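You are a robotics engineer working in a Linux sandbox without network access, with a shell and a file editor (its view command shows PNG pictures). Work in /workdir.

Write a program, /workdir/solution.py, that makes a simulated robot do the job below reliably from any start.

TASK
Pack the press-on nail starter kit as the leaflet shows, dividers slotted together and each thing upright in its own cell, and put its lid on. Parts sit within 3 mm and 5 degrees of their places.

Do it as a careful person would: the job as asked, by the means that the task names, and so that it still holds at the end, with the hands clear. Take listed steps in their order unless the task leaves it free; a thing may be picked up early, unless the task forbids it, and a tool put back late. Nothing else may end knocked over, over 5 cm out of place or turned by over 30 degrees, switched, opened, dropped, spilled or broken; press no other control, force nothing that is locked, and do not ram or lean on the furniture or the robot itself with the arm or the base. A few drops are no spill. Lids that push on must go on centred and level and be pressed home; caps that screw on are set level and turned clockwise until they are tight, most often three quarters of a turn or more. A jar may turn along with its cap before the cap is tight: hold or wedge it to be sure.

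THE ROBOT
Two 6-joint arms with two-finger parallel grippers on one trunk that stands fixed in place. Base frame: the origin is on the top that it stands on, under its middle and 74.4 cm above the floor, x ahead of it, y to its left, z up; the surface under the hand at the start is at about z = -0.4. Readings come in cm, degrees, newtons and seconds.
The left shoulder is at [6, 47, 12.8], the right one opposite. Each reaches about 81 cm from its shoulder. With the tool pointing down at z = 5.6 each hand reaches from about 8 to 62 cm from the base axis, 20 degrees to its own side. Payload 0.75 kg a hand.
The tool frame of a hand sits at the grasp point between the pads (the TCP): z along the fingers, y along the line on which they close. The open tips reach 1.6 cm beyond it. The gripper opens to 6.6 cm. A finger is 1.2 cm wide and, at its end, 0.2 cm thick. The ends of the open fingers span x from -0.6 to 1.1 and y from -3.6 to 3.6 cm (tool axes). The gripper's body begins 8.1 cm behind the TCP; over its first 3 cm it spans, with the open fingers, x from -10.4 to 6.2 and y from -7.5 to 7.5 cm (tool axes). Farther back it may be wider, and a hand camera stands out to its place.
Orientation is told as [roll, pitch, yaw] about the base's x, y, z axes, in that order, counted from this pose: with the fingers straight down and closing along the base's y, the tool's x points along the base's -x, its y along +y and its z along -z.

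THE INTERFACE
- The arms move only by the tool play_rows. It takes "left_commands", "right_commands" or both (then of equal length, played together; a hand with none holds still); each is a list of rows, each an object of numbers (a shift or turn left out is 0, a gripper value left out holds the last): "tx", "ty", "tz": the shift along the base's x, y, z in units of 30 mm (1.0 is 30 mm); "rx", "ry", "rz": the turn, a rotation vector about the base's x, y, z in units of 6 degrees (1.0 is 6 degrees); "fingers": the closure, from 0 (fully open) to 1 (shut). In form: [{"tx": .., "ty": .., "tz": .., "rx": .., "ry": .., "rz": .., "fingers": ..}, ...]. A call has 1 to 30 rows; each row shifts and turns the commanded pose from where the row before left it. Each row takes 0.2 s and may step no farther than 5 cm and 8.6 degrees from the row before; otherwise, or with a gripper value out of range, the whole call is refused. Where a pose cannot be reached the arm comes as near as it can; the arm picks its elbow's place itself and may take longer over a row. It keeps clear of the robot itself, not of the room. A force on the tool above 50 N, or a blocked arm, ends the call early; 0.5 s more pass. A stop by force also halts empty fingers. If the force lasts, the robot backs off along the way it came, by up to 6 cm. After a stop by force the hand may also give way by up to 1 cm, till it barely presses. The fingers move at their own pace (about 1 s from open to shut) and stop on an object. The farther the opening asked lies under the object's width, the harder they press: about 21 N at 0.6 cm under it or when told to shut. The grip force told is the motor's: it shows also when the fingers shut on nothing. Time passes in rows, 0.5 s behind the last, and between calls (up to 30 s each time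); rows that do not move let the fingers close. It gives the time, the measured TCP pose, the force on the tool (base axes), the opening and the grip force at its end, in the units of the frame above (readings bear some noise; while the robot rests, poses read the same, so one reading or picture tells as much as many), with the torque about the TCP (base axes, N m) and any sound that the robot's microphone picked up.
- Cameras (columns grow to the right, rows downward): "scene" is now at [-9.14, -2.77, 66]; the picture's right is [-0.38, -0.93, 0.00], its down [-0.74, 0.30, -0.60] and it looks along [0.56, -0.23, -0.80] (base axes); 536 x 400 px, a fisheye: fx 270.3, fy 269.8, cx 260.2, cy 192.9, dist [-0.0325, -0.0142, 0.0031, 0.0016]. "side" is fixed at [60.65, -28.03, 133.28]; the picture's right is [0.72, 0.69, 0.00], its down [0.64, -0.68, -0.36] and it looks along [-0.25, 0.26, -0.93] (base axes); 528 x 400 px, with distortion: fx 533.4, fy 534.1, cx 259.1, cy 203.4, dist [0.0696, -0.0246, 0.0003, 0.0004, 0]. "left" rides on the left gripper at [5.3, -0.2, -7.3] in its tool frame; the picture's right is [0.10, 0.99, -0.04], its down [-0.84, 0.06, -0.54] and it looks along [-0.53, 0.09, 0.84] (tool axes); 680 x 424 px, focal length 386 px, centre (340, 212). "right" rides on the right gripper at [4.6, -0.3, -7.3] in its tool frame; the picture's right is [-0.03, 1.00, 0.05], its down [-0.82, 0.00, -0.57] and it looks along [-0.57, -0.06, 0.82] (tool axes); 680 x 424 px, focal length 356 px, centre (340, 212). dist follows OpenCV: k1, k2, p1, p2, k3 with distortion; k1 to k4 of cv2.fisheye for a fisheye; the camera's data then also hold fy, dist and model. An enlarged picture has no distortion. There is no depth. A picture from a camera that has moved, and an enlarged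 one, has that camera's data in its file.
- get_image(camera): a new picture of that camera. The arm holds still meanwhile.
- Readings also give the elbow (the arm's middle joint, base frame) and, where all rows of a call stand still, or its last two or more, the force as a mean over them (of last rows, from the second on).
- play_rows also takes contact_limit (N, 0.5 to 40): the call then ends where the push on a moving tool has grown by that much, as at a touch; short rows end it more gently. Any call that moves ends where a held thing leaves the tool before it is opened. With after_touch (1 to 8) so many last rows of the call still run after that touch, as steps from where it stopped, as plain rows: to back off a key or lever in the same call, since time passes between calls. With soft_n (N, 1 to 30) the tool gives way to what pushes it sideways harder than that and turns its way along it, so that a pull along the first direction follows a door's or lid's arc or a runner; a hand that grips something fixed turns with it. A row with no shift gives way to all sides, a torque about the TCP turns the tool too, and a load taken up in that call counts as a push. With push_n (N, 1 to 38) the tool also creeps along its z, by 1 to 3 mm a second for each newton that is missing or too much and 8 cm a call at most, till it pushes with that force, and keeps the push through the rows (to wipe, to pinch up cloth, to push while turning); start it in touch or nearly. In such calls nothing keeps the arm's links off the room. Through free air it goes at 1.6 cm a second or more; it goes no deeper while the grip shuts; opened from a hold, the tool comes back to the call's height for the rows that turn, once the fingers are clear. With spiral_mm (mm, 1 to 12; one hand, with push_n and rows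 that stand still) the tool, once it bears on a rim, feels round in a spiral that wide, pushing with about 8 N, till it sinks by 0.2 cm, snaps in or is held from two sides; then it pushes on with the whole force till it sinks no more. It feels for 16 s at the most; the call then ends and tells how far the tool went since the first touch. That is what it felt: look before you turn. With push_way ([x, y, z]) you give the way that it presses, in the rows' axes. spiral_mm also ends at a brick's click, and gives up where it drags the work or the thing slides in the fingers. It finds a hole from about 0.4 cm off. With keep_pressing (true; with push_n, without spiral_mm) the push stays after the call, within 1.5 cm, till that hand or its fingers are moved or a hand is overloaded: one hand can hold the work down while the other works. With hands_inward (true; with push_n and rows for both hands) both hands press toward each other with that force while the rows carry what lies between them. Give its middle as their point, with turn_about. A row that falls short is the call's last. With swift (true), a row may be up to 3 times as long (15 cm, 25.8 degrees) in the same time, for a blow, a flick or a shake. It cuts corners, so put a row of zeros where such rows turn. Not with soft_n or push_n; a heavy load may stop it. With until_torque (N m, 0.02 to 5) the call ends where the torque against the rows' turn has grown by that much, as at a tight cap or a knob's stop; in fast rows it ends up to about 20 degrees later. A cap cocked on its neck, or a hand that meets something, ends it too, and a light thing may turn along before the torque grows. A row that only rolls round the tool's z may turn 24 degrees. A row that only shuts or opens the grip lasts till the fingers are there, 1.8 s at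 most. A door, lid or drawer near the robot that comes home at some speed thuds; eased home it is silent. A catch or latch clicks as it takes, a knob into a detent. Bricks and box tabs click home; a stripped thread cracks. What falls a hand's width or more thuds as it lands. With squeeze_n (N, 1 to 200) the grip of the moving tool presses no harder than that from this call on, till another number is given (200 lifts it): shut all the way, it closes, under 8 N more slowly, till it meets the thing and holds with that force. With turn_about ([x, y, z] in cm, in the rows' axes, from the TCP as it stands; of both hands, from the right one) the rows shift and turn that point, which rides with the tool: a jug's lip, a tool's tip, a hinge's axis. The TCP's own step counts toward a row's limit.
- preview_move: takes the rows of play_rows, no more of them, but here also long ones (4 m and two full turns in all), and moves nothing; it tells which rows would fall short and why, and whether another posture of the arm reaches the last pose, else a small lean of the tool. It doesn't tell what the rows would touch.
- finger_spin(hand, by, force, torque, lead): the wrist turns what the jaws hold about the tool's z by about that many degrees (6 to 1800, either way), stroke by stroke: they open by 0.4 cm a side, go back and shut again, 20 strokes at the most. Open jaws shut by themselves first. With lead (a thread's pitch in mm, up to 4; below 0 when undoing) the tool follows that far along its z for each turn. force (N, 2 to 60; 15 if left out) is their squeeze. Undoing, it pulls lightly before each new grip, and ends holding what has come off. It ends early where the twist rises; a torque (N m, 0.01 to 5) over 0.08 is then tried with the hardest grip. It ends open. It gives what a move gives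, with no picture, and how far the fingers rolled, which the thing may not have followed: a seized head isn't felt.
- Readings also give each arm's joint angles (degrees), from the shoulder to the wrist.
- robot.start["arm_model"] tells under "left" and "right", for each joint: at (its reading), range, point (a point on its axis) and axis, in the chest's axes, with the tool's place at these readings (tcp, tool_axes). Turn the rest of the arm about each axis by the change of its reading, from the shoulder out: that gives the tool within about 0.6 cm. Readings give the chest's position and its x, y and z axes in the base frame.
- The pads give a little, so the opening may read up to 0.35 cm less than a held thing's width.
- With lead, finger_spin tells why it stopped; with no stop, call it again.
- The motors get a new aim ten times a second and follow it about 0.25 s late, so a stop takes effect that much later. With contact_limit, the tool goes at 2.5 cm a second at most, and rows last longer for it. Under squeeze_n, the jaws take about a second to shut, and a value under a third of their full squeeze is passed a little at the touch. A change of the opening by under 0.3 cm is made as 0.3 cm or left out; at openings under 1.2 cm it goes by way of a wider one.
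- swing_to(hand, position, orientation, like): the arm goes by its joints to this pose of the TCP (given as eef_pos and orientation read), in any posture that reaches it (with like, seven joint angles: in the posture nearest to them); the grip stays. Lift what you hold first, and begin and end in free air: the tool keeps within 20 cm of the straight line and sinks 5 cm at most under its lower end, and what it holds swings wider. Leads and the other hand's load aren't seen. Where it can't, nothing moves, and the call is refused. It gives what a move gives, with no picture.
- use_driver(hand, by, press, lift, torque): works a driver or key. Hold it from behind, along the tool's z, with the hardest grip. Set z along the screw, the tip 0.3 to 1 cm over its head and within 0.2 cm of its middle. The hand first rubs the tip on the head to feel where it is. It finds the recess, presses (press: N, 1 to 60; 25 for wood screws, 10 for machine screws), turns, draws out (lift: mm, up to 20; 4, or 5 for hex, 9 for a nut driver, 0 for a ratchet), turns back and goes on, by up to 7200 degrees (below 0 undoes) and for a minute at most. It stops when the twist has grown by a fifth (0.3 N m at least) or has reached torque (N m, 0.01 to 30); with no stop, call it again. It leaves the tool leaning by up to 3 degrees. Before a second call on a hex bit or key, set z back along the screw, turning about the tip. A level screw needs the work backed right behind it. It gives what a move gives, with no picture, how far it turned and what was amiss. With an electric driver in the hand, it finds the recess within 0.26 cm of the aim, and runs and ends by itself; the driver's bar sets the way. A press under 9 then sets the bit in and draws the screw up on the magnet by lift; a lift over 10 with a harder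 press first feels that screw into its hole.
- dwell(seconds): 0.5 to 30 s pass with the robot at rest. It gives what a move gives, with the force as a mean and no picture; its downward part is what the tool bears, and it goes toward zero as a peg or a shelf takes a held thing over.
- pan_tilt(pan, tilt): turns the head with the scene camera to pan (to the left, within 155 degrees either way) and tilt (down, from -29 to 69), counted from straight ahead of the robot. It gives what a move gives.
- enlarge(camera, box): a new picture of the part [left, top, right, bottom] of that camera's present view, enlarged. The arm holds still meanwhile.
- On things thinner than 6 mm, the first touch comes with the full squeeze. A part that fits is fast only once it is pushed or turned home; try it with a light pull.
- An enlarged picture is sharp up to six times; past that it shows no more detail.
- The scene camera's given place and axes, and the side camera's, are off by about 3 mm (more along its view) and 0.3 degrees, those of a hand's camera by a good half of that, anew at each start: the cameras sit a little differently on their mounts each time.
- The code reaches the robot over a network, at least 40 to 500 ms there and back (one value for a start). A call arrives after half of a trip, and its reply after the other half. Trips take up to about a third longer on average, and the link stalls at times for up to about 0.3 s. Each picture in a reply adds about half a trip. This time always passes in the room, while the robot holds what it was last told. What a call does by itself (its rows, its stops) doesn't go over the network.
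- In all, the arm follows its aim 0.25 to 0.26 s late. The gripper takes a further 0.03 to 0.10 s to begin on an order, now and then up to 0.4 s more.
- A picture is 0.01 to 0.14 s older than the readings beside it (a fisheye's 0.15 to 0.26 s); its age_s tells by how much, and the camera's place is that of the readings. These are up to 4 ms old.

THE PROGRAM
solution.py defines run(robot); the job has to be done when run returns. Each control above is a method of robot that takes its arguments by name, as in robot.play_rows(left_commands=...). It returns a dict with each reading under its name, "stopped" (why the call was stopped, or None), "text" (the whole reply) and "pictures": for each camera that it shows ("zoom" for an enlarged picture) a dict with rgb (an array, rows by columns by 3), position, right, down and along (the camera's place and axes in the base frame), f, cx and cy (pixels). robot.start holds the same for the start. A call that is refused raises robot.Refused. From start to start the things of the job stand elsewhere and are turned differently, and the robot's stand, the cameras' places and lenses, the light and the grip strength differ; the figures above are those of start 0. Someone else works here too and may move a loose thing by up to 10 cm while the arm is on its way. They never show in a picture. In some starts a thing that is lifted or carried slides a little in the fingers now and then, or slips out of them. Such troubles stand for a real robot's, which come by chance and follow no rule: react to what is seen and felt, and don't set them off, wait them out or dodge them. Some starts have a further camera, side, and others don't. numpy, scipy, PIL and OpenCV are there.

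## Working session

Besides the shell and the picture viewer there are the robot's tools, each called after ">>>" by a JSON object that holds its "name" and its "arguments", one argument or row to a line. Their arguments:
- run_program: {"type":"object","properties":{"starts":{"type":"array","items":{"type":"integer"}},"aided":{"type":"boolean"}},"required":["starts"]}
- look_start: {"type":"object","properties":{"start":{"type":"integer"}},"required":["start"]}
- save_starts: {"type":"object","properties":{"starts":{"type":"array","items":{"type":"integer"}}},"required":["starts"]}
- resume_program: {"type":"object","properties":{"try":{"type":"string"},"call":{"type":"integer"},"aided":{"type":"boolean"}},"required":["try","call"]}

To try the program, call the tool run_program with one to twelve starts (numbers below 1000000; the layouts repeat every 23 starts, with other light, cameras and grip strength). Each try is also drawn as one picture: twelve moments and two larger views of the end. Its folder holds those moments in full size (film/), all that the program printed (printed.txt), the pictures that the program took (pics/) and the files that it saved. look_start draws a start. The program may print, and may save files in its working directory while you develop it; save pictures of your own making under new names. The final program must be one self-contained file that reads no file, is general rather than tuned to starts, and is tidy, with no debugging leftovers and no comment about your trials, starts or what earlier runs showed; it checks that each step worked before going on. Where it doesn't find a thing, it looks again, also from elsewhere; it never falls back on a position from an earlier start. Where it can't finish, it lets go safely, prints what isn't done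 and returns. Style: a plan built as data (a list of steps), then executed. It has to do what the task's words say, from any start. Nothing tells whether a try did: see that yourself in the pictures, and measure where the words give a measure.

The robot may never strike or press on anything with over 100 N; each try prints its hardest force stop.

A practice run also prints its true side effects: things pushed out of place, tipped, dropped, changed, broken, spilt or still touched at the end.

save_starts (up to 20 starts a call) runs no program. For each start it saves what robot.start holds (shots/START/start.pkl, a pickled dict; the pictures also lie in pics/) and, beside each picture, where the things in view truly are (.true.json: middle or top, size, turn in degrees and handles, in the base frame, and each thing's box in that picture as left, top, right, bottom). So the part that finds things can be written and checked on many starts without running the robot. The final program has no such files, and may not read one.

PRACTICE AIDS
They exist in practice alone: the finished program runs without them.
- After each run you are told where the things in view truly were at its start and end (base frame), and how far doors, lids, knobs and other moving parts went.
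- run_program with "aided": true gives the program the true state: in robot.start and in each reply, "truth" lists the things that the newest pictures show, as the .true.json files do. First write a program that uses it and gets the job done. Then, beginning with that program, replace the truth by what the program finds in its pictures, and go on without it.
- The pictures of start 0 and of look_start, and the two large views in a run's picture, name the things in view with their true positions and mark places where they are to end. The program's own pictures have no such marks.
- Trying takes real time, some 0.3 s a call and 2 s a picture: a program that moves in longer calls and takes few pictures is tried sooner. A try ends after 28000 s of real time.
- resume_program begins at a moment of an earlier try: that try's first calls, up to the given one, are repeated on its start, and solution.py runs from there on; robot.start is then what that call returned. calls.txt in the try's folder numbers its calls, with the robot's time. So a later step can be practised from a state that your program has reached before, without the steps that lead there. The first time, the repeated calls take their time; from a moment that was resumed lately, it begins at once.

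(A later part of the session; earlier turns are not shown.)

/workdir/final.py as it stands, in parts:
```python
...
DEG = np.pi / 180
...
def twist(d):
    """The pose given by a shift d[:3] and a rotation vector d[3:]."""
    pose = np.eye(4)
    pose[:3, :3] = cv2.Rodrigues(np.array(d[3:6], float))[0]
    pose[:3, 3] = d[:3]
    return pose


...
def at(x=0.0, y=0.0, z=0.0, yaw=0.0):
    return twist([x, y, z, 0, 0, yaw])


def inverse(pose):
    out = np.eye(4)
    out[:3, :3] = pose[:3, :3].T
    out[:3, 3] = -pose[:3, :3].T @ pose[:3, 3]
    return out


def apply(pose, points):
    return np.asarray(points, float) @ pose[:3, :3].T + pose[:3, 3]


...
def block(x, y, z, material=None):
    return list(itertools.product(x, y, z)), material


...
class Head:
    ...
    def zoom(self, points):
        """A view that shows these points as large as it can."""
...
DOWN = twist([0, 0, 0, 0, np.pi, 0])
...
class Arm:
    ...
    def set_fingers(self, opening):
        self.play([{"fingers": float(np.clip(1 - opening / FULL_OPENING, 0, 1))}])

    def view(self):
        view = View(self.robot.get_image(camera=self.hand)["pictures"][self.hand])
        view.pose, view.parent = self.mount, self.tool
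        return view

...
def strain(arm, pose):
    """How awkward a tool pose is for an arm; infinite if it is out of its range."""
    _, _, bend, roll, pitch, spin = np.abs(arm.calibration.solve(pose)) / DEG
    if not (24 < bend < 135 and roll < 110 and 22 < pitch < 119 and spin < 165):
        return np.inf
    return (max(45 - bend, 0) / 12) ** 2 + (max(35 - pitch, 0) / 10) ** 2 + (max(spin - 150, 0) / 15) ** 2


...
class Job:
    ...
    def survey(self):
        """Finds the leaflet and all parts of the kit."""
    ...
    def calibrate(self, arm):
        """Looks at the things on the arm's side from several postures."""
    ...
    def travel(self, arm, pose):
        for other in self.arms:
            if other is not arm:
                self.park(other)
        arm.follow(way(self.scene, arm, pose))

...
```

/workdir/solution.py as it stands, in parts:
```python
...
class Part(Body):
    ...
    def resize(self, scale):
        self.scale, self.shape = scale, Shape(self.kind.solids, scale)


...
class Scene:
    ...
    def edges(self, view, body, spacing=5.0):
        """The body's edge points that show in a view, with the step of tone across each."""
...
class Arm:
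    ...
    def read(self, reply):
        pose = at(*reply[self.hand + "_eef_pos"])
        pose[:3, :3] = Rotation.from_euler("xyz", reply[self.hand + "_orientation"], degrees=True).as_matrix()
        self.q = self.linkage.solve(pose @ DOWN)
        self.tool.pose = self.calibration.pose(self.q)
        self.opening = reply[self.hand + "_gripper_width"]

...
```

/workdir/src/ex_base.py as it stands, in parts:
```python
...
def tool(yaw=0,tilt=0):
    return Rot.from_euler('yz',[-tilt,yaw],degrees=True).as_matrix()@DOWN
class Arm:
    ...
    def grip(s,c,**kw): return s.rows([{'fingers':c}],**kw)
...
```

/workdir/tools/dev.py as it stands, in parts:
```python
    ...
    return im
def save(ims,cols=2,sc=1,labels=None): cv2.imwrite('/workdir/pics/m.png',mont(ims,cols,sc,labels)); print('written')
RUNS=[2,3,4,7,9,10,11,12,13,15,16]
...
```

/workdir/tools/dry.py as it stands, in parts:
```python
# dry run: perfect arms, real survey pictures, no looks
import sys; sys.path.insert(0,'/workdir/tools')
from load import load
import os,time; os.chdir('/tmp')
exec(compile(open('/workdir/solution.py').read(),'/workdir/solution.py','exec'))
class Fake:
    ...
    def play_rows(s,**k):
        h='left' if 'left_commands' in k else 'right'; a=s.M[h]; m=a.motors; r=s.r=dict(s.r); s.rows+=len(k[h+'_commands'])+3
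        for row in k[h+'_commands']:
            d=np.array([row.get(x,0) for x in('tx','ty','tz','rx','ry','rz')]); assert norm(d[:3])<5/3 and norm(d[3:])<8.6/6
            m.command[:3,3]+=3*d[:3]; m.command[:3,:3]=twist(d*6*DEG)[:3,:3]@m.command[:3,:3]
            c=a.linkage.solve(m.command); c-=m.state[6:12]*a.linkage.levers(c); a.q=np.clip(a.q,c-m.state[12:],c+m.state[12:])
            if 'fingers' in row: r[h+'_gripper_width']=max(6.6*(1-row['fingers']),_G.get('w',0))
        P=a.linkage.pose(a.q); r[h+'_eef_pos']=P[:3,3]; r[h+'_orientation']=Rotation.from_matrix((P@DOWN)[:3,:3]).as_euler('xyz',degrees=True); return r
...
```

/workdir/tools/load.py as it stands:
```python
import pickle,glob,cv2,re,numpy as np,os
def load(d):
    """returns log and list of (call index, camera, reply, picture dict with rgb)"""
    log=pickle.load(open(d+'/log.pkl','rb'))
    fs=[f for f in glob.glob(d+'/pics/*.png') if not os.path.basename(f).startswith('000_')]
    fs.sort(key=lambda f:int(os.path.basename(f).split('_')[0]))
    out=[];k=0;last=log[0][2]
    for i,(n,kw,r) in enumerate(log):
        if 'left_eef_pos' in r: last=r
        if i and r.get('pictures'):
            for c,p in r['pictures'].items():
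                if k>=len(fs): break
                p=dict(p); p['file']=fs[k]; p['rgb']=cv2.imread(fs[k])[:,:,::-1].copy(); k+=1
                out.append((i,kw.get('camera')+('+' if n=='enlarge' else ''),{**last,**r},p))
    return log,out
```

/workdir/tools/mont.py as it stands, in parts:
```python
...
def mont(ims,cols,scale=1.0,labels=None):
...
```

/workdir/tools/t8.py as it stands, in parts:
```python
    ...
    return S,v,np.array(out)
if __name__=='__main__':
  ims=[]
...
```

View /workdir/runs/009_start3/film.png

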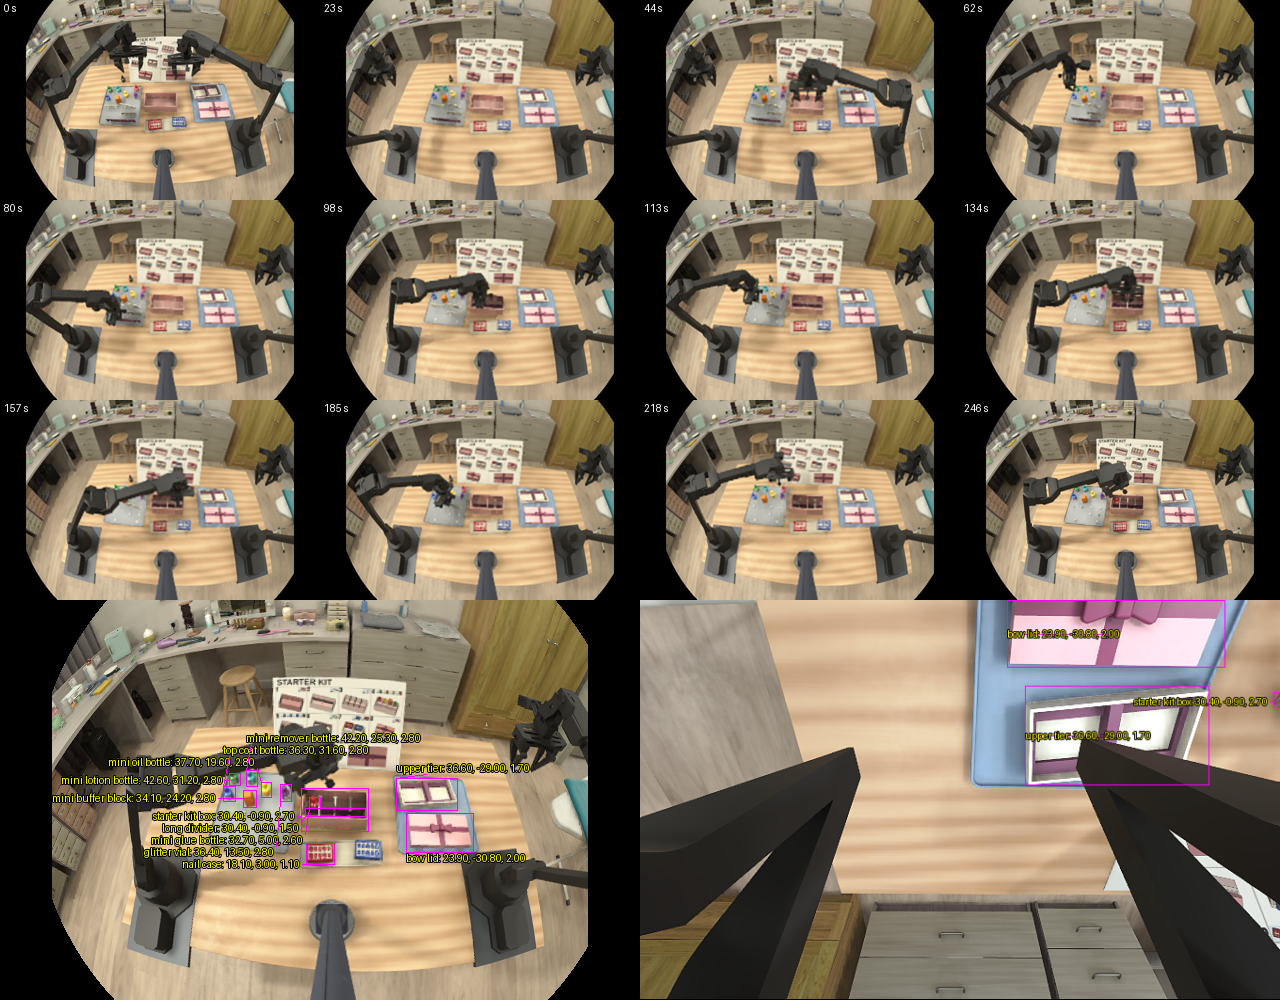

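```bash
cd /workdir && sed -n '11,40p' runs/009_start2/trace.txt | cut -c1-220; echo; sed -n '11,62p' runs/009_start7/trace.txt | cut -c1-220
```

```text
44 STEP long divider
44 pick left 1.30 tilt 0 (17 20 yaw -78 bend 120) (34 -0 yaw -77 bend 49)
48  look True tool [-0.1 -0.0 0.9|-0.0 0.0 0.1] 62/505 long divider [-0.1 -0.1 -0.1|-0.0 0.0 -0.0] 68/116 82/161 
50   align 1 [0.5 -0.4 1.2|0.1 0.0 0.0]
51   align 1 [-0.2 -0.2 0.6|0.1 0.3 0.0]
52   grip 0.16 [0.8 0.7 1.0|-0.2 0.0 0.1]
55  look True tool [0.0 0.2 -0.3|-0.0 0.0 -0.0] 53/142 long divider [0.1 0.0 -0.5|0.2 -0.2 0.0] 35/31 69/144 
58  look True tool [1.1 -0.6 1.9|0.0 0.2 0.0] 55/377 box [-0.0 -0.0 0.0|0.0 -0.0 -0.0] 62/220 62/505 long divider [-0.4 -0.0 -1.8|-0.0 -0.1 -0.1] 48/30 52/186 rel [-2.7 -2.3 72.3|-0.1 0.4 0.0]
61  look True tool [-0.7 0.2 -1.1|0.0 -0.1 -0.0] 53/356 box [-0.0 -0.1 -0.2|-0.1 -0.0 0.0] 61/236 57/485 long divider [2.4 -0.2 1.4|-0.1 -0.5 0.5] 51/30 48/158 rel [-1.4 -0.9 67.6|0.2 -0.6 -0.5]
63   align 2 [-0.3 0.1 -1.0|-0.1 -0.2 0.3]
64   lower 0.35 [-1.7 -0.2 -3.6|-0.1 -0.5 0.2]
65   wiggle -0.20 [-1.0 0.0 2.0|-0.1 -0.2 0.0]
68  look True tool [-0.0 0.2 -0.2|0.0 -0.0 0.0] 55/237 box [0.9 0.1 -0.1|0.1 -0.0 -0.0] 63/240 62/336 long divider [0.1 0.3 0.3|0.3 -9.2 -0.5] 58/32 48/150 rel [4.1 1.0 45.2|-0.1 -9.6 0.4]
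75   align 7 [-0.3 -0.8 0.2|-0.1 0.1 0.1]
76   lower 0.36 [-0.5 -0.5 -3.7|-0.1 -0.4 0.2]
77   wiggle -0.28 [-0.7 1.1 2.7|-0.0 0.4 -0.2]
78   lower 1.49 [1.7 1.1 -14.8|-0.2 -0.7 0.1]
83 TROUBLE the long divider is not where it was
83  look X tool [0.0 0.0 0.0|0.0 0.0 0.0]  box [0.5 1.2 -0.0|0.0 0.0 0.1]  long divider [0.0 0.0 0.0|0.0 0.0 0.0]  rel [1.2 1.0 12.6|0.2 -0.7 -0.1]
83 CRASH , inverse(base.world()) @ route.destination, gates)
    ~~~~~~~~~^^^^^^^^^^^^^^^^^^^^^^^^^^^^^^^^^^^^^^^^^^^^^^^^^^^^^^^^^^^^^^^^^^^
  File "solution.py", line 1400, in seat
    self.look(arm, [base, part])
    ~~~~~~~~~^^^^^^^^^^^^^^^^^^^
  File "solution.py", line 1500, in <lambda>
    o=getattr(cls,name); setattr(cls,name,lambda *a,**k:f(o,*a,**k))
                                                        ~^^^^^^^^^^
  File "solution.py", line 1507, in _look
    try: r=o(job,arm,parts,*a,**k); return r
           ~^^^^^^^^^^^^^^^^^^^^^^

44 STEP long divider
44 pick left 0.23 tilt 0 (23 30 yaw 87 bend 130) (34 7 yaw 87 bend 71)
48  look True tool [-0.8 -0.9 0.1|0.0 -0.0 0.0] 65/124 long divider [0.2 -0.0 0.1|0.0 0.0 -0.0] 62/81 84/184 
50   align 1 [1.2 0.7 0.4|-0.2 -0.4 0.1]
52   align 2 [-0.3 -0.6 0.2|0.2 0.2 -0.5]
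53   grip 0.12 [1.4 0.0 -0.2|0.2 0.1 -0.0]
56  look True tool [0.0 0.2 -0.3|0.0 -0.0 0.0] 62/274 long divider [-0.2 -0.0 0.0|0.2 0.2 -0.1] 52/43 79/146 
59  look True tool [-0.5 0.1 1.6|0.2 -0.1 0.1] 75/291 box [-0.0 0.4 -0.5|0.0 -0.0 -0.0] 55/257 68/611 long divider [0.5 -0.2 -1.5|-0.2 0.1 -0.0] 75/43 61/200 rel [-4.1 1.5 74.4|0.0 0.2 0.1]
62  look True tool [0.1 -0.2 -0.5|0.0 -0.0 0.0] 76/291 box [-0.0 0.0 -0.0|0.0 0.0 0.0] 52/279 66/569 long divider [-0.1 0.1 0.8|-0.0 -0.0 0.0] 74/40 50/200 rel [-0.5 1.2 67.9|0.2 0.1 0.1]
65   align 3 [0.4 -0.5 0.4|0.1 -0.0 -0.0]
66   lower 0.07 [-0.0 -0.6 -0.7|0.3 0.0 0.0]
69  look True tool [0.4 -0.4 -0.2|-0.0 0.0 -0.0] 61/251 box [0.0 0.2 -0.2|0.0 0.0 0.0] 57/313 72/446 long divider [-0.2 0.1 0.6|-0.3 0.0 -0.0] 80/41 56/162 rel [-0.2 0.7 38.6|-0.1 -0.1 0.0]
73   align 4 [0.3 -0.5 0.4|0.2 0.1 0.1]
74   lower 0.04 [0.2 -0.9 -0.4|0.1 0.1 0.1]
75   lower 0.25 [-0.2 -1.0 -2.5|0.3 0.2 0.1]
80  look True tool [-0.0 0.4 -0.6|0.0 -0.1 -0.2] 72/442 box [0.1 0.6 0.2|-0.0 0.0 0.1] 63/450 71/537 long divider [-0.3 0.6 -0.1|0.2 -0.1 0.0] 65/79 72/207 rel [0.2 0.4 0.1|0.1 -0.2 -0.1]
80 STEP short divider 1
80 pick left 0.10 tilt 0 (31 35 yaw 89 bend 122) (36 4 yaw -3 bend 56)
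84  look True tool [0.6 0.1 0.1|-0.2 0.2 0.1] 59/176 short divider 1 [0.3 -0.2 -0.0|-0.0 0.0 -0.0] 82/47 62/120 
87   align 2 [-1.3 -0.1 -1.2|0.2 0.1 -0.2]
94   align 7 [-0.3 1.2 0.2|-0.2 0.1 -0.2]
95   grip 0.12 [-0.2 0.3 0.7|-0.1 -0.1 0.2]
98  look True tool [-0.0 -1.2 -0.3|0.0 0.0 0.0] 53/243 short divider 1 [-2.8 0.1 0.9|-0.0 -0.6 0.0] 32/32 39/91 
101  look True tool [-0.6 0.7 0.2|0.1 -0.0 0.1] 66/167 box [0.0 -0.1 0.2|-0.0 -0.1 -0.1] 65/407 72/705 short divider 1 [0.9 0.1 0.2|-0.1 -0.6 -0.1] 69/33 73/37 rel [-0.5 1.6 69.5|0.4 -0.5 0.4]
104  look True tool [-0.0 0.2 -0.0|-0.0 0.0 0.0] 66/164 box [-0.0 0.1 -0.1|-0.0 -0.0 -0.0] 66/405 72/683 short divider 1 [0.1 -0.0 0.0|-0.1 -0.8 0.1] 65/34 74/39 rel [0.7 -1.9 66.2|0.3 -1.1 -0.2]
108   align 4 [0.1 0.2 1.5|-0.0 -0.2 -0.1]
109   lower 0.34 [-0.2 0.0 -3.4|0.4 -0.2 -0.1]
110   wiggle 0.31 [-0.5 0.3 -3.1|0.6 -0.2 -0.1]
113  look True tool [-0.2 -0.1 0.1|-0.0 0.0 -0.0] 75/174 box [0.0 -0.0 -0.1|0.0 -0.0 -0.0] 63/412 72/692 short divider 1 [-0.4 0.1 -0.6|0.3 -0.7 -0.1] 58/35 67/40 rel [1.6 0.8 66.5|-0.3 -0.8 0.1]
114   align 1 [-0.1 0.1 0.2|0.0 0.0 0.1]
115   lower 0.28 [-0.7 -0.6 -2.8|0.1 -0.1 0.1]
118  look True tool [0.2 0.0 0.2|-0.0 0.0 -0.0] 63/107 box [0.1 -0.4 0.1|0.1 0.1 0.1] 60/425 74/637 short divider 1 [-1.3 0.0 -1.3|0.4 2.0 0.7] 56/45 67/33 rel [2.9 -0.4 47.1|-1.0 1.6 -0.5]
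125   align 7 [-2.2 1.0 -4.4|0.2 -0.3 -0.3]
126   lower 1.48 [-2.1 -0.2 -14.8|0.9 -0.5 -0.2]
127   wiggle -0.42 [-0.6 0.5 4.2|-0.3 0.3 -0.3]
130  look True tool [0.4 0.0 -0.2|0.0 -0.0 -0.0] 69/37 box [-0.3 -3.0 0.1|-0.1 -0.0 -0.3] 51/394 75/593 short divider 1 [-0.1 0.2 -0.4|-0.2 0.7 0.8] 17/50 54/18 rel [2.4 1.4 19.0|0.6 0.9 -0.2]
134   align 4 [0.1 0.2 1.0|-0.0 -0.1 0.1]
135   lower 0.48 [-0.2 -0.2 -4.8|0.5 -0.5 0.0]
136   wiggle 0.07 [-0.8 -1.2 -0.7|0.2 -0.1 -0.2]
137   lower 1.11 [-0.7 -2.2 -11.1|0.8 -0.5 0.1]
142  look True tool [-0.2 0.1 -0.2|-0.0 -0.0 -0.0] 56/13 box [2.2 -1.5 0.3|-0.0 -0.0 0.4] 63/392 71/565 short divider 1 [0.1 2.0 0.2|-0.0 0.0 -1.2] 66/60 62/39 rel [1.1 -0.5 8.7|-0.8 -0.5 -1.4]
142 STEP short divider 2
142 pick left 0.25 tilt 0 (32 20 yaw 84 bend 101) (31 -0 yaw -3 bend 52)
146 TROUBLE the short divider 2 is not where it was
146  look X tool [0.0 0.0 0.0|0.0 0.0 0.0]  short divider 2 [0.0 0.0 0.0|0.0 0.0 0.0]  
146 CRASH                                                                                                              ~^^^^^^^^^^^^^^^^
  File "solution.py", line 1342, in pick
    if not self.look(arm, [part]):
           ~~~~~~~~~^^^^^^^^^^^^^
  File "solution.py", line 1500, in <lambda>
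    o=getattr(cls,name); setattr(cls,name,lambda *a,**k:f(o,*a,**k))
                                                        ~^^^^^^^^^^
```

```bash
cd /workdir && ls runs/009_start7 runs/009_start7/film; ls runs/009_start7/pics | head -20; ls runs/009_start7/pics | wc -l; python3 -c "
import pickle
log=pickle.load(open('runs/009_start7/log.pkl','rb'))
n,kw,r=log[113]; print(n,kw,r.keys()); print(r['truth'][:3]); print(log[109][2]['text']); print(log[109][2].get('truth')[:1])
"; du -sh runs; df -h . | tail -1
```

```text
runs/009_start7:
calls.txt
film
film.png
log.pkl
pics
printed.txt
solution.py
trace.txt

runs/009_start7/film:
00_0s.png
01_9s.png
02_39s.png
03_54s.png
04_68s.png
05_88s.png
06_102s.png
07_123s.png
08_138s.png
09_155s.png
10_185s.png
11_198s.png
000_left.json
000_left.png
000_right.json
000_right.png
000_scene.json
000_scene.png
000_side.json
000_side.png
002_scene.json
002_scene.png
006_zoom.json
006_zoom.png
007_zoom.json
007_zoom.png
008_zoom.json
008_zoom.png
009_zoom.json
009_zoom.png
010_zoom.json
010_zoom.png
128
get_image {'camera': 'left'} dict_keys(['stopped', 'text', 'taken', 'truth', 'pictures', 'wall'])
[{'name': 'starter kit box', 'centre': [34.2, 4.7, 2.4], 'size': [17.9, 9.3, 6.2], 'yaw': -93.0, 'tilt': 0, 'foot_top_z': [-0.7, 5.5]}, {'name': 'long divider', 'centre': [34.2, 4.7, 1.2], 'size': [17.1, 0.2, 3.0], 'yaw': 87.0, 'tilt': 0, 'foot_top_z': [-0.3, 2.7]}, {'name': 'short divider', 'centre': [28.5, 22.5, 0.0], 'size': [8.4, 0.2, 3.0], 'yaw': 88.0, 'tilt': 90, 'foot_top_z': [-0.1, 0.1]}]
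clock: 150.9
left_eef_pos: [36.54, 4.48, 8.56]
left_orientation: [0.1, 0.5, -7.0]
left_wrist_force: [2.2, -2.1, 6.2]
left_ft_torque: [0.13, 0.39, 0.03]
left_gripper_width: 0.12
left_grasp_force: 26.2
left_joint angles: [54.2, 37.1, 0.0, 61.7, 0.3, 81.7, 47.1]
left_elbow: [19.4, 28.51, 33.08]
right_eef_pos: [26.34, -45.1, 27.87]
right_orientation: [-1.5, -0.1, 0.6]
right_wrist_force: [2.7, 1.3, 2.0]
right_ft_torque: [0.04, -0.03, -0.05]
right_gripper_width: 6.6
right_grasp_force: 0.2
right_joint angles: [6.8, -28.3, 0.0, 107.2, -1.5, 101.2, 5.8]
right_elbow: [-2.91, -48.1, 42.01]
left joints allow a turn about the tool's z of: [220.0, -120.0]
chest position: [-0.0, 0.01, 12.8]
chest axes: [[1.0, 0.0, 0.0001], [0.0, 1.0, 0.0], [-0.0001, 0.0, 1.0]]
head pan, tilt: [-0.1, 54.9]
[{'name': 'starter kit box', 'centre': [34.2, 4.7, 2.4], 'size': [17.9, 9.3, 6.2], 'yaw': -93.0, 'tilt': 0, 'foot_top_z': [-0.7, 5.5]}]
316M	runs
/dev/vda        252G  2.4G   79G   3% /
```

```bash
cd /workdir && cat > tools/moves.py <<'E'
import pickle,sys,numpy as np
log=pickle.load(open(sys.argv[1]+'/log.pkl','rb')); thr=float(sys.argv[2]) if len(sys.argv)>2 else .25
a,b=(int(sys.argv[3]),int(sys.argv[4])) if len(sys.argv)>4 else (0,1e9)
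last={}
for i,(n,kw,r) in enumerate(log):
    if not r.get('pictures'): continue
    for t in r.get('truth',[]):
        L=last.setdefault(t['name'],[]); c=np.array(t['centre']); key=np.r_[c,t.get('tilt',0)/10]
        if not L or min(np.abs(k-key).max() for k in L)>thr:
            L.append(key)
            if i>12 and a<=i<=b: print(i,t['name'][-14:],t['centre'],t['yaw'],'tilt',t.get('tilt'),t['foot_top_z'])
E
cat > tools/replay.py <<'E'
"""replay(rundir, stop=None, hook=None) -> namespace of the run's own solution.py, fed with logged replies"""
import sys,pickle,glob,os,cv2,numpy as np
sys.path.insert(0,'/workdir/tools'); from mont import mont
class Stop(BaseException): pass
class Fake:
    class Refused(Exception): pass
    def __init__(s,d,stop):
        s.log=pickle.load(open(d+'/log.pkl','rb')); s.i=0; s.stop=stop; s.d=d
        s.start=s.reply(0)
    def reply(s,i):
        r=dict(s.log[i][2]); r['pictures']={c:{**p,'rgb':cv2.imread(f'{s.d}/pics/{i:03d}_{c}.png')[:,:,::-1].copy()} for c,p in r.get('pictures',{}).items()}
        return r
    def __getattr__(s,n):
        def f(**kw):
            s.i+=1
            if s.i>=len(s.log) or (s.stop and s.i>s.stop): raise Stop
            if s.log[s.i][0]!=n: print('DIVERGED at',s.i,n,s.log[s.i][0]); raise Stop
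            if 'refused' in s.log[s.i][2]: raise s.Refused(s.log[s.i][2]['refused'])
            return s.reply(s.i)
        return f
def replay(d,stop=None,hook=None,src=None,pre=None):
    G={'__name__':'sol'}; exec(compile(open(src or d+'/solution.py').read(),'sol','exec'),G)
    rec=G['_G']['rec']=G['_Rec'](Fake(d,stop))
    if hook: G['_G']['hook']=lambda *a:hook(G,len(rec.log)-1,*a)
    if pre: pre(G)
    try: G['_run'](rec)
    except Stop: pass
    except G['Trouble'] as e: print('trouble',e)
    return G
def draw(G,scene,v,bodies,sc=1,crop=None):
    im=cv2.resize(np.clip(v.rgb[:,:,::-1],0,255).astype('u1'),None,fx=sc,fy=sc)
    cs,_=cv2.findContours(cv2.resize((v.clear<.5).astype('u1'),None,fx=sc,fy=sc),cv2.RETR_LIST,cv2.CHAIN_APPROX_SIMPLE); cv2.drawContours(im,cs,-1,(0,255,255),1)
    for b in bodies:
        e=scene.edges(v,b); s=G['support'](v,e)
        for p,q in zip(G['placed'](v,e)[1],s): cv2.circle(im,tuple(int(x) for x in np.rint(((p+.5)*sc-.5)*8)),8,(0,255,0) if q>.3 else (255,0,0),-1,cv2.LINE_AA,3)
    return im
def save(ims,cols=2,sc=1,labels=None): cv2.imwrite('/workdir/pics/m.png',mont(ims,cols,sc,labels)); print('written')
if __name__=='__main__':
    d=sys.argv[1]; want=[int(x) for x in sys.argv[2].split(',')]; sc=float(sys.argv[3]) if len(sys.argv)>3 else .8; ims=[]
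    def hook(G,i,job,arm,parts,S,V):
        if i in want:
            for v in V: ims.append(draw(G,job.scene,v,[p for u,p in S if u is v]))
    replay(d,max(want),hook); save(ims,2,sc)
E
python3 tools/moves.py runs/009_start7; echo; python3 tools/moves.py runs/009_start2 .15; python3 tools/replay.py runs/009_start2 55,61,68 0.9
```

```text
55 long divider [23.1, 27.5, 5.3] 88.0 tilt 1 [3.8, 6.8]
58 long divider [34.3, 5.1, 8.5] 88.0 tilt 1 [6.9, 10.1]
61 long divider [34.2, 4.7, 8.0] 87.0 tilt 0 [6.4, 9.5]
68 long divider [34.2, 4.7, 5.0] 87.0 tilt 0 [3.5, 6.6]
79 long divider [34.2, 4.7, 1.2] 87.0 tilt 0 [-0.3, 2.7]
97 short divider [28.5, 22.5, 0.0] 88.0 tilt 90 [-0.1, 0.1]
97 short divider [30.8, 33.9, 5.4] -91.0 tilt 1 [3.9, 7.0]
97 short divider [33.7, 22.3, 0.0] 84.0 tilt 90 [-0.1, 0.1]
97 op coat bottle [36.8, 37.6, 2.5] -91.0 tilt 0 [-0.1, 5.1]
100 short divider [33.9, 4.8, 8.3] 178.0 tilt 1 [6.7, 9.8]
103 short divider [34.0, 4.4, 8.0] 177.0 tilt 1 [6.4, 9.6]
112 short divider [34.0, 4.7, 8.0] 178.0 tilt 3 [6.3, 9.8]
117 short divider [34.0, 4.6, 6.2] 177.0 tilt 11 [3.9, 8.5]
129 long divider [33.9, 4.7, 1.2] 87.0 tilt 0 [-0.3, 2.7]
129 short divider [33.8, 4.7, 4.1] 178.0 tilt 33 [0.6, 7.7]
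141 tarter kit box [33.7, 4.5, 2.4] -93.0 tilt 0 [-0.7, 5.5]
141 long divider [33.8, 4.4, 1.2] 87.0 tilt 0 [-0.3, 2.7]
141 short divider [33.7, 4.4, 3.1] 179.0 tilt 32 [-0.4, 6.6]

54 long divider [16.9, 17.9, 5.7] 102.0 tilt 0 [4.2, 7.2]
57 long divider [34.1, -2.1, 8.5] 103.0 tilt 1 [6.9, 10.2]
60 long divider [34.3, -2.4, 8.2] 103.0 tilt 0 [6.6, 9.7]
67 long divider [34.5, -2.6, 6.0] 103.0 tilt 10 [3.0, 8.9]
82 tarter kit box [34.5, -2.5, 2.7] -77.0 tilt 0 [-0.4, 5.9]
82 long divider [34.5, -2.5, 3.5] 103.0 tilt 14 [-0.1, 7.0][ WARN:0@0.410] global loadsave.cpp:275 findDecoder imread_('runs/009_start2/pics/005_zoom.png'): can't open/read file: check file path/integrity
Traceback (most recent call last):
  File "/workdir/tools/replay.py", line 43, in <module>
    replay(d,max(want),hook); save(ims,2,sc)
    ~~~~~~^^^^^^^^^^^^^^^^^^
  File "/workdir/tools/replay.py", line 26, in replay
    try: G['_run'](rec)
         ~~~~~~~~~^^^^^
  File "sol", line 1461, in run
  File "sol", line 1244, in survey
  File "sol", line 559, in panorama
  File "sol", line 543, in enlarged
  File "sol", line 1485, in g
  File "/workdir/tools/replay.py", line 19, in f
    return s.reply(s.i)
           ~~~~~~~^^^^^
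  File "/workdir/tools/replay.py", line 11, in reply
    r=dict(s.log[i][2]); r['pictures']={c:{**p,'rgb':cv2.imread(f'{s.d}/pics/{i:03d}_{c}.png')[:,:,::-1].copy()} for c,p in r.get('pictures',{}).items()}
                                                     ~~~~~~~~~~~~~~~~~~~~~~~~~~~~~~~~~~~~~~~~~^^^^^^^^^^
TypeError: 'NoneType' object is not subscriptable
```

```bash
cd /workdir && python3 - <<'E'
s=open('tools/replay.py').read()
s=s.replace("        s.start=s.reply(0)\n","        s.files=sorted([f for f in glob.glob(d+'/pics/*.png') if not os.path.basename(f).startswith('000_')],key=lambda f:int(os.path.basename(f).split('_')[0])); s.start=s.reply(0)\n")
s=s.replace("cv2.imread(f'{s.d}/pics/{i:03d}_{c}.png')","cv2.imread(s.files.pop(0) if i else f'{s.d}/pics/000_{c}.png')")
open('tools/replay.py','w').write(s)
E
head -8 runs/009_start2/calls.txt | cut -c1-200; python3 tools/replay.py runs/009_start2 55,61,68 0.9
```

```text
1 1.3 s pan_tilt
2 1.5 s get_image
3 6.2 s play_rows
4 9.9 s play_rows
5 10.1 s enlarge
6 10.4 s enlarge
7 10.8 s enlarge
8 11.1 s enlarge
written
```

View /workdir/pics/m.png

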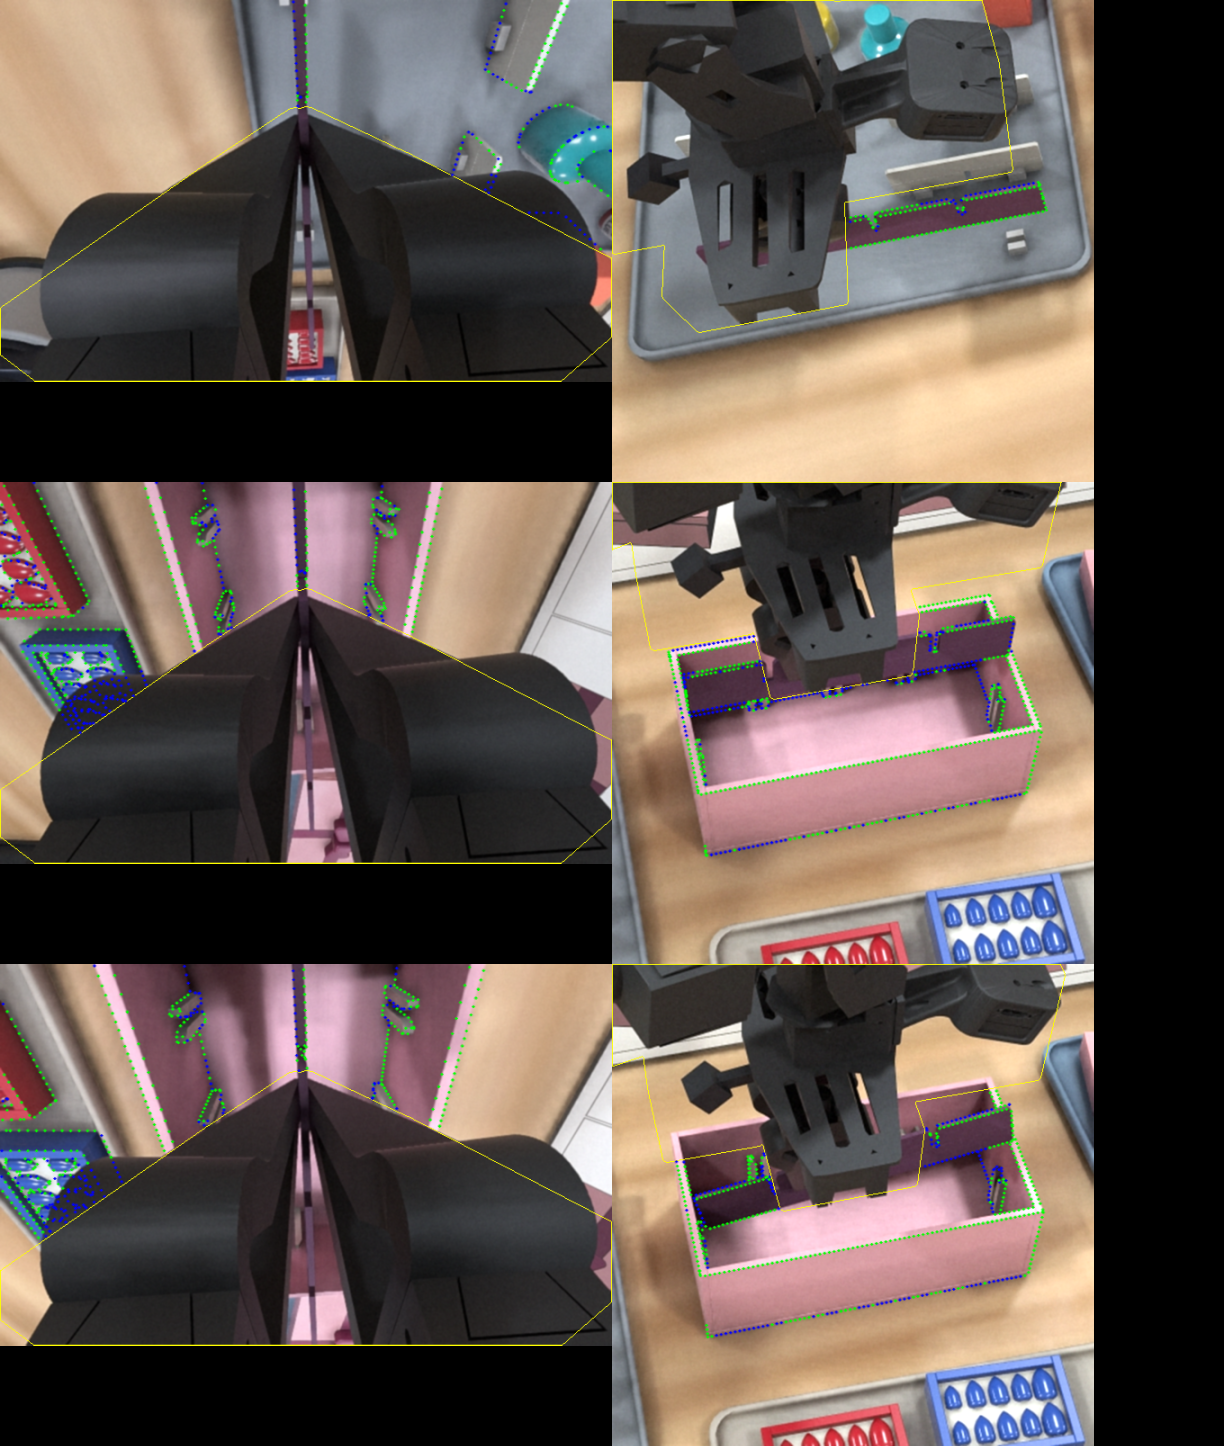

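```bash
cd /workdir && python3 tools/replay.py runs/009_start3 201,214,221 0.9; ls runs/009_start3/pics | tail -4
```

```text
written
259_zoom.json
259_zoom.png
260_left.json
260_left.png
```

View /workdir/pics/m.png

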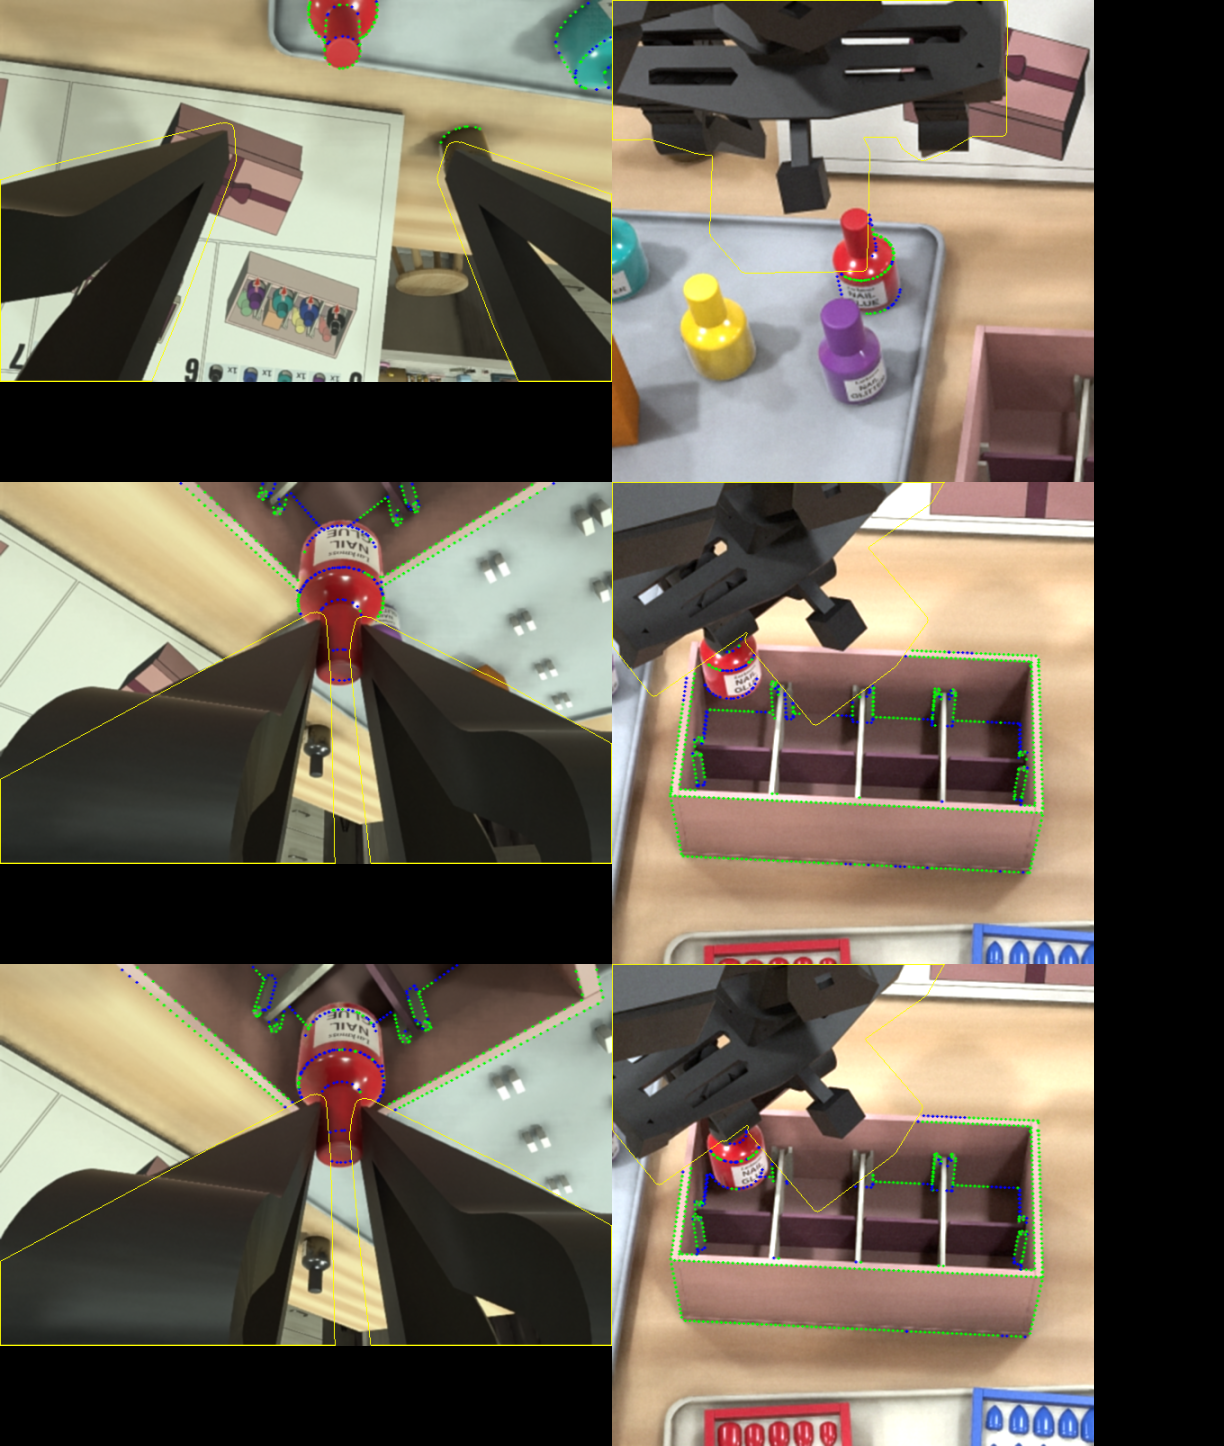

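```bash
cd /workdir && cat src/ex_base.py | head -30; cat > src/ex6.py <<'E'

def _run(robot):
    job=Job(robot); job.survey(); L,R=job.arms
    for arm in (R,L): job.calibrate(arm)
    out=[]
    # right camera looks at the left gripper from the side; the head looks too
    side=at(27,-13,24)@twist([0,0,0,75*DEG,0,0])@at(yaw=-90*DEG)@DOWN
    best=min([side,side@at(yaw=np.pi),side@at(yaw=np.pi/2),side@at(yaw=-np.pi/2)],key=lambda P:strain(R,P)); print([strain(R,P) for P in [side,side@at(yaw=np.pi)]])
    for P,w in ((at(30,12,22)@twist([0,0,0,0,-45*DEG,0])@DOWN,0),(at(30,12,22)@twist([0,0,0,0,-45*DEG,0])@DOWN,6.6),(at(30,12,22)@twist([0,0,0,0,-45*DEG,0])@at(yaw=-90*DEG)@DOWN,0),(at(30,12,22)@twist([0,0,0,0,-45*DEG,0])@at(yaw=-170*DEG)@DOWN,0)):
        print(strain(L,P))
        job.travel(L,P); L.set_fingers(w)
        v=job.head.zoom(apply(L.tool.pose,block((-8,8),(-7,7),(2,-13))[0])); h=L.view()
        out.append((v.rgb.clip(0,255).astype('u1'),v.pose,v.f,v.centre,L.tool.pose,L.opening,h.rgb.clip(0,255).astype('u1'),L.mount,h.f))
    _pk.dump(out,open('grip.pkl','wb'))
    # closing speeds
    for sq in (200,7,3,1):
        L.set_fingers(3.0); t=rec_clock(robot)
        r=robot.play_rows(left_commands=[{'fingers':1.0}],squeeze_n=sq); print(sq,round(r['clock']-t,2),r['left_gripper_width'],r['left_grasp_force'])
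        L.set_fingers(3.0); t=rec_clock(robot)
        r=robot.play_rows(left_commands=[{'fingers':1.0,'tz':0.01}],squeeze_n=sq); print(' ',sq,round(r['clock']-t,2),r['left_gripper_width'],r['left_grasp_force'])
        for k in range(2): r=robot.dwell(seconds=0.5); print('   ',round(r['clock']-t,2),r['left_gripper_width'],r['left_grasp_force'])
    robot.play_rows(left_commands=[{'fingers':0.7}],squeeze_n=200)
    for w in (1.6,1.25,0.9,0.6,0.3,0.5,0.9):
        t=rec_clock(robot); L.set_fingers(w); print('w',w,L.opening,round(rec_clock(robot)-t,2))
def rec_clock(robot): return [r['clock'] for n,k,r in robot.log if 'clock' in r][-1]
E
cat final.py src/dbg.py src/ex6.py > solution.py
```

```text
import numpy as np, cv2
from scipy.spatial.transform import Rotation as Rot
DOWN=np.diag([-1.,1,-1])
def tool(yaw=0,tilt=0):
    return Rot.from_euler('yz',[-tilt,yaw],degrees=True).as_matrix()@DOWN
class Arm:
    def __init__(s,robot,h):
        s.robot=robot;s.h=h;s.read(robot.start); s.cp=s.p.copy(); s.cR=s.R.copy()
    def read(s,r):
        s.r=r; s.p=np.array(r[s.h+'_eef_pos']); s.R=Rot.from_euler('xyz',r[s.h+'_orientation'],degrees=True).as_matrix()@DOWN
        s.F=np.array(r[s.h+'_wrist_force']); s.w=r[s.h+'_gripper_width']
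    def rows(s,rows,**kw):
        r=s.robot.play_rows(**{s.h+'_commands':rows},**kw); s.read(r); return r
    def rel(s,d,w=(0,0,0),step=3.5,hold=0,**kw):
        d=np.array(d,float);w=np.array(w,float)
        n=int(max(1,np.ceil(np.linalg.norm(d)/step),np.ceil(np.linalg.norm(w)/7)))
        row=dict(zip(['tx','ty','tz','rx','ry','rz'],map(float,np.r_[d/3/n,w/6/n])))
        return s.rows([row]*n+[{'tx':0.}]*hold,**kw)
    def go(s,p,R,**kw):
        return s.rel(np.array(p)-s.p,Rot.from_matrix(R@s.R.T).as_rotvec(degrees=True),**kw)
    def grip(s,c,**kw): return s.rows([{'fingers':c}],**kw)
def fish(p,P):
    R=np.array([p['right'],p['down'],p['along']]); q=(np.array(P,float)-p['position'])@R.T
    K=np.array([[p['f'],0,p['cx']],[0,p['fy'],p['cy']],[0,0,1]])
    return cv2.fisheye.distortPoints((q[:2]/q[2]).reshape(1,1,2),K,np.array(p['dist']))[0,0]
def zoom(robot,p,P,w):
    u,v=fish(p,P); u=np.clip(u,w,536-w); v=np.clip(v,w,400-w)
    return robot.enlarge(camera='scene',box=[int(u-w),int(v-w),int(u+w),int(v+w)])
```

>>> {"name": "run_program", "arguments": {
  "starts": [3]
}}

```text
start 3: the program ran to its end; ended at 131 s after 92 calls; force stops 0; side effects: none; picture: runs/010_start3/film.png
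truly, at the start (base frame, cm): starter kit box middle [30.6, -0.8, 2.7], turned -94.0 degrees; long divider middle [21.1, 21.7, 1.7], turned -94.0 degrees; short divider middle [25.2, 17.3, 1.7], turned -94.0 degrees; upper tier middle [36.6, -29.0, 1.7], turned 93.0 degrees; short divider middle [30.3, 28.1, 1.7], turned -94.0 degrees; short divider middle [30.3, 18.8, 1.7], turned 72.0 degrees; bow lid middle [23.9, -30.8, 2.0], turned 87.0 degrees; mini glue bottle middle [41.6, 13.4, 2.8], turned -94.0 degrees; mini oil bottle middle [37.9, 19.6, 2.8], turned 179.0 degrees; mini buffer block middle [34.2, 24.1, 2.8], turned 98.0 degrees; mini lotion bottle middle [42.7, 31.2, 2.8], turned -94.0 degrees; base coat bottle middle [51.1, 23.2, 2.2], turned 44.0 degrees; top coat bottle middle [36.4, 31.6, 2.8], turned -94.0 degrees; mini remover bottle middle [42.3, 25.3, 2.8], turned -94.0 degrees; glitter vial middle [36.5, 13.5, 2.8], turned -51.0 degrees; nail case middle [18.1, 3.0, 1.1], turned -87.0 degrees
truly, at the end (base frame, cm): starter kit box middle [30.6, -0.8, 2.7], turned -94.0 degrees; long divider middle [21.1, 21.7, 1.7], turned -94.0 degrees; short divider middle [25.2, 17.3, 1.7], turned -94.0 degrees; upper tier middle [36.6, -29.0, 1.7], turned 93.0 degrees; short divider middle [30.3, 28.1, 1.7], turned -94.0 degrees; short divider middle [30.3, 18.8, 1.7], turned 72.0 degrees; bow lid middle [23.9, -30.8, 2.0], turned 87.0 degrees; mini glue bottle middle [41.6, 13.4, 2.8], turned -94.0 degrees; mini oil bottle middle [37.9, 19.6, 2.8], turned 179.0 degrees; mini buffer block middle [34.2, 24.1, 2.8], turned 98.0 degrees; mini lotion bottle middle [42.7, 31.2, 2.8], turned -94.0 degrees; base coat bottle middle [51.1, 23.2, 2.2],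 turned 44.0 degrees; top coat bottle middle [36.4, 31.6, 2.8], turned -94.0 degrees; mini remover bottle middle [42.3, 25.3, 2.8], turned -94.0 degrees; glitter vial middle [36.5, 13.5, 2.8], turned -51.0 degrees; nail case middle [18.1, 3.0, 1.1], turned -87.0 degrees
[0.0, 0.0]
0.0
0.0
0.0
0.0
200 1.1 0.0 25.3
  200 1.1 0.0 26.1
    2.2 0.0 26.1
    3.2 0.0 25.5
7 2.3 0.0 0.1
  7 2.1 0.0 0.1
    3.1 0.0 0.2
    4.2 0.0 0.1
3 2.4 0.0 5.8
  3 2.4 0.0 6.0
    3.4 0.0 7.0
    4.5 0.0 6.0
1 2.4 0.0 0.0
  1 2.3 0.0 6.6
    3.4 0.0 6.3
    4.5 0.0 6.4
w 1.6 1.6 0.9
w 1.25 1.2 0.8
w 0.9 0.8 1.2
w 0.6 0.61 1.3
w 0.3 0.22 1.2
w 0.5 0.45 1.3
w 0.9 0.9 0.9
wall 141 cpu 20
```

```bash
cd /workdir && cat > tools/t14.py <<'E'
from dev import *
import pickle
D=pickle.load(open('/workdir/runs/010_start3/grip.pkl','rb')); ims=[]
for rgb,P,f,c,T,w,h,M,fh in D:
    im=(255*(rgb[:,:,::-1]/255.)**.55).astype('u1').copy()
    def pr(p): l=apply(inverse(P)@T,p); return l[...,:2]/l[...,2:]*f+c
    eye=apply(inverse(T),P[:3,3]); print(eye)
    ax=0 if abs(eye[1])>abs(eye[0]) else 1
    for z in range(-16,3,2):
        for u in range(-12,13,2):
            p=np.zeros(3);p[ax]=u;p[2]=z
            cv2.circle(im,tuple(int(x) for x in pr(p)),2 if u==0 or z==0 else 1,(0,0,255) if u<=0 else (0,255,0),-1)
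    ims.append(im)
save(ims,2,1)
E
cd tools; python3 t14.py
```

```text
[ -3.54 -12.18 -58.33]
[ -3.42 -11.40 -58.55]
[-11.81   3.51 -58.45]
[  1.31  12.39 -58.45]
written
```

```bash
cd /workdir && cat > src/ex6.py <<'E'

def _run(robot):
    job=Job(robot); job.survey(); L,R=job.arms
    job.calibrate(L)
    out=[]
    B=at(32,14,22)@twist([0,0,0,0,28*DEG,0])
    for yaw,w in ((0,0),(0,6.6),(-80,0),(-165,0),(-165,2)):
        P=B@at(yaw=yaw*DEG)@DOWN
        job.travel(L,P); L.set_fingers(w)
        v=job.head.zoom(apply(L.tool.pose,block((-7,7),(-7,7),(1,-11))[0])); h=L.view()
        out.append((v.rgb.clip(0,255).astype('u1'),v.pose,v.f,v.centre,L.tool.pose,L.opening,h.rgb.clip(0,255).astype('u1'),L.mount,h.f))
    _pk.dump(out,open('grip.pkl','wb'))
E
cat final.py src/dbg.py src/ex6.py > solution.py
```

```text
(no output)
```

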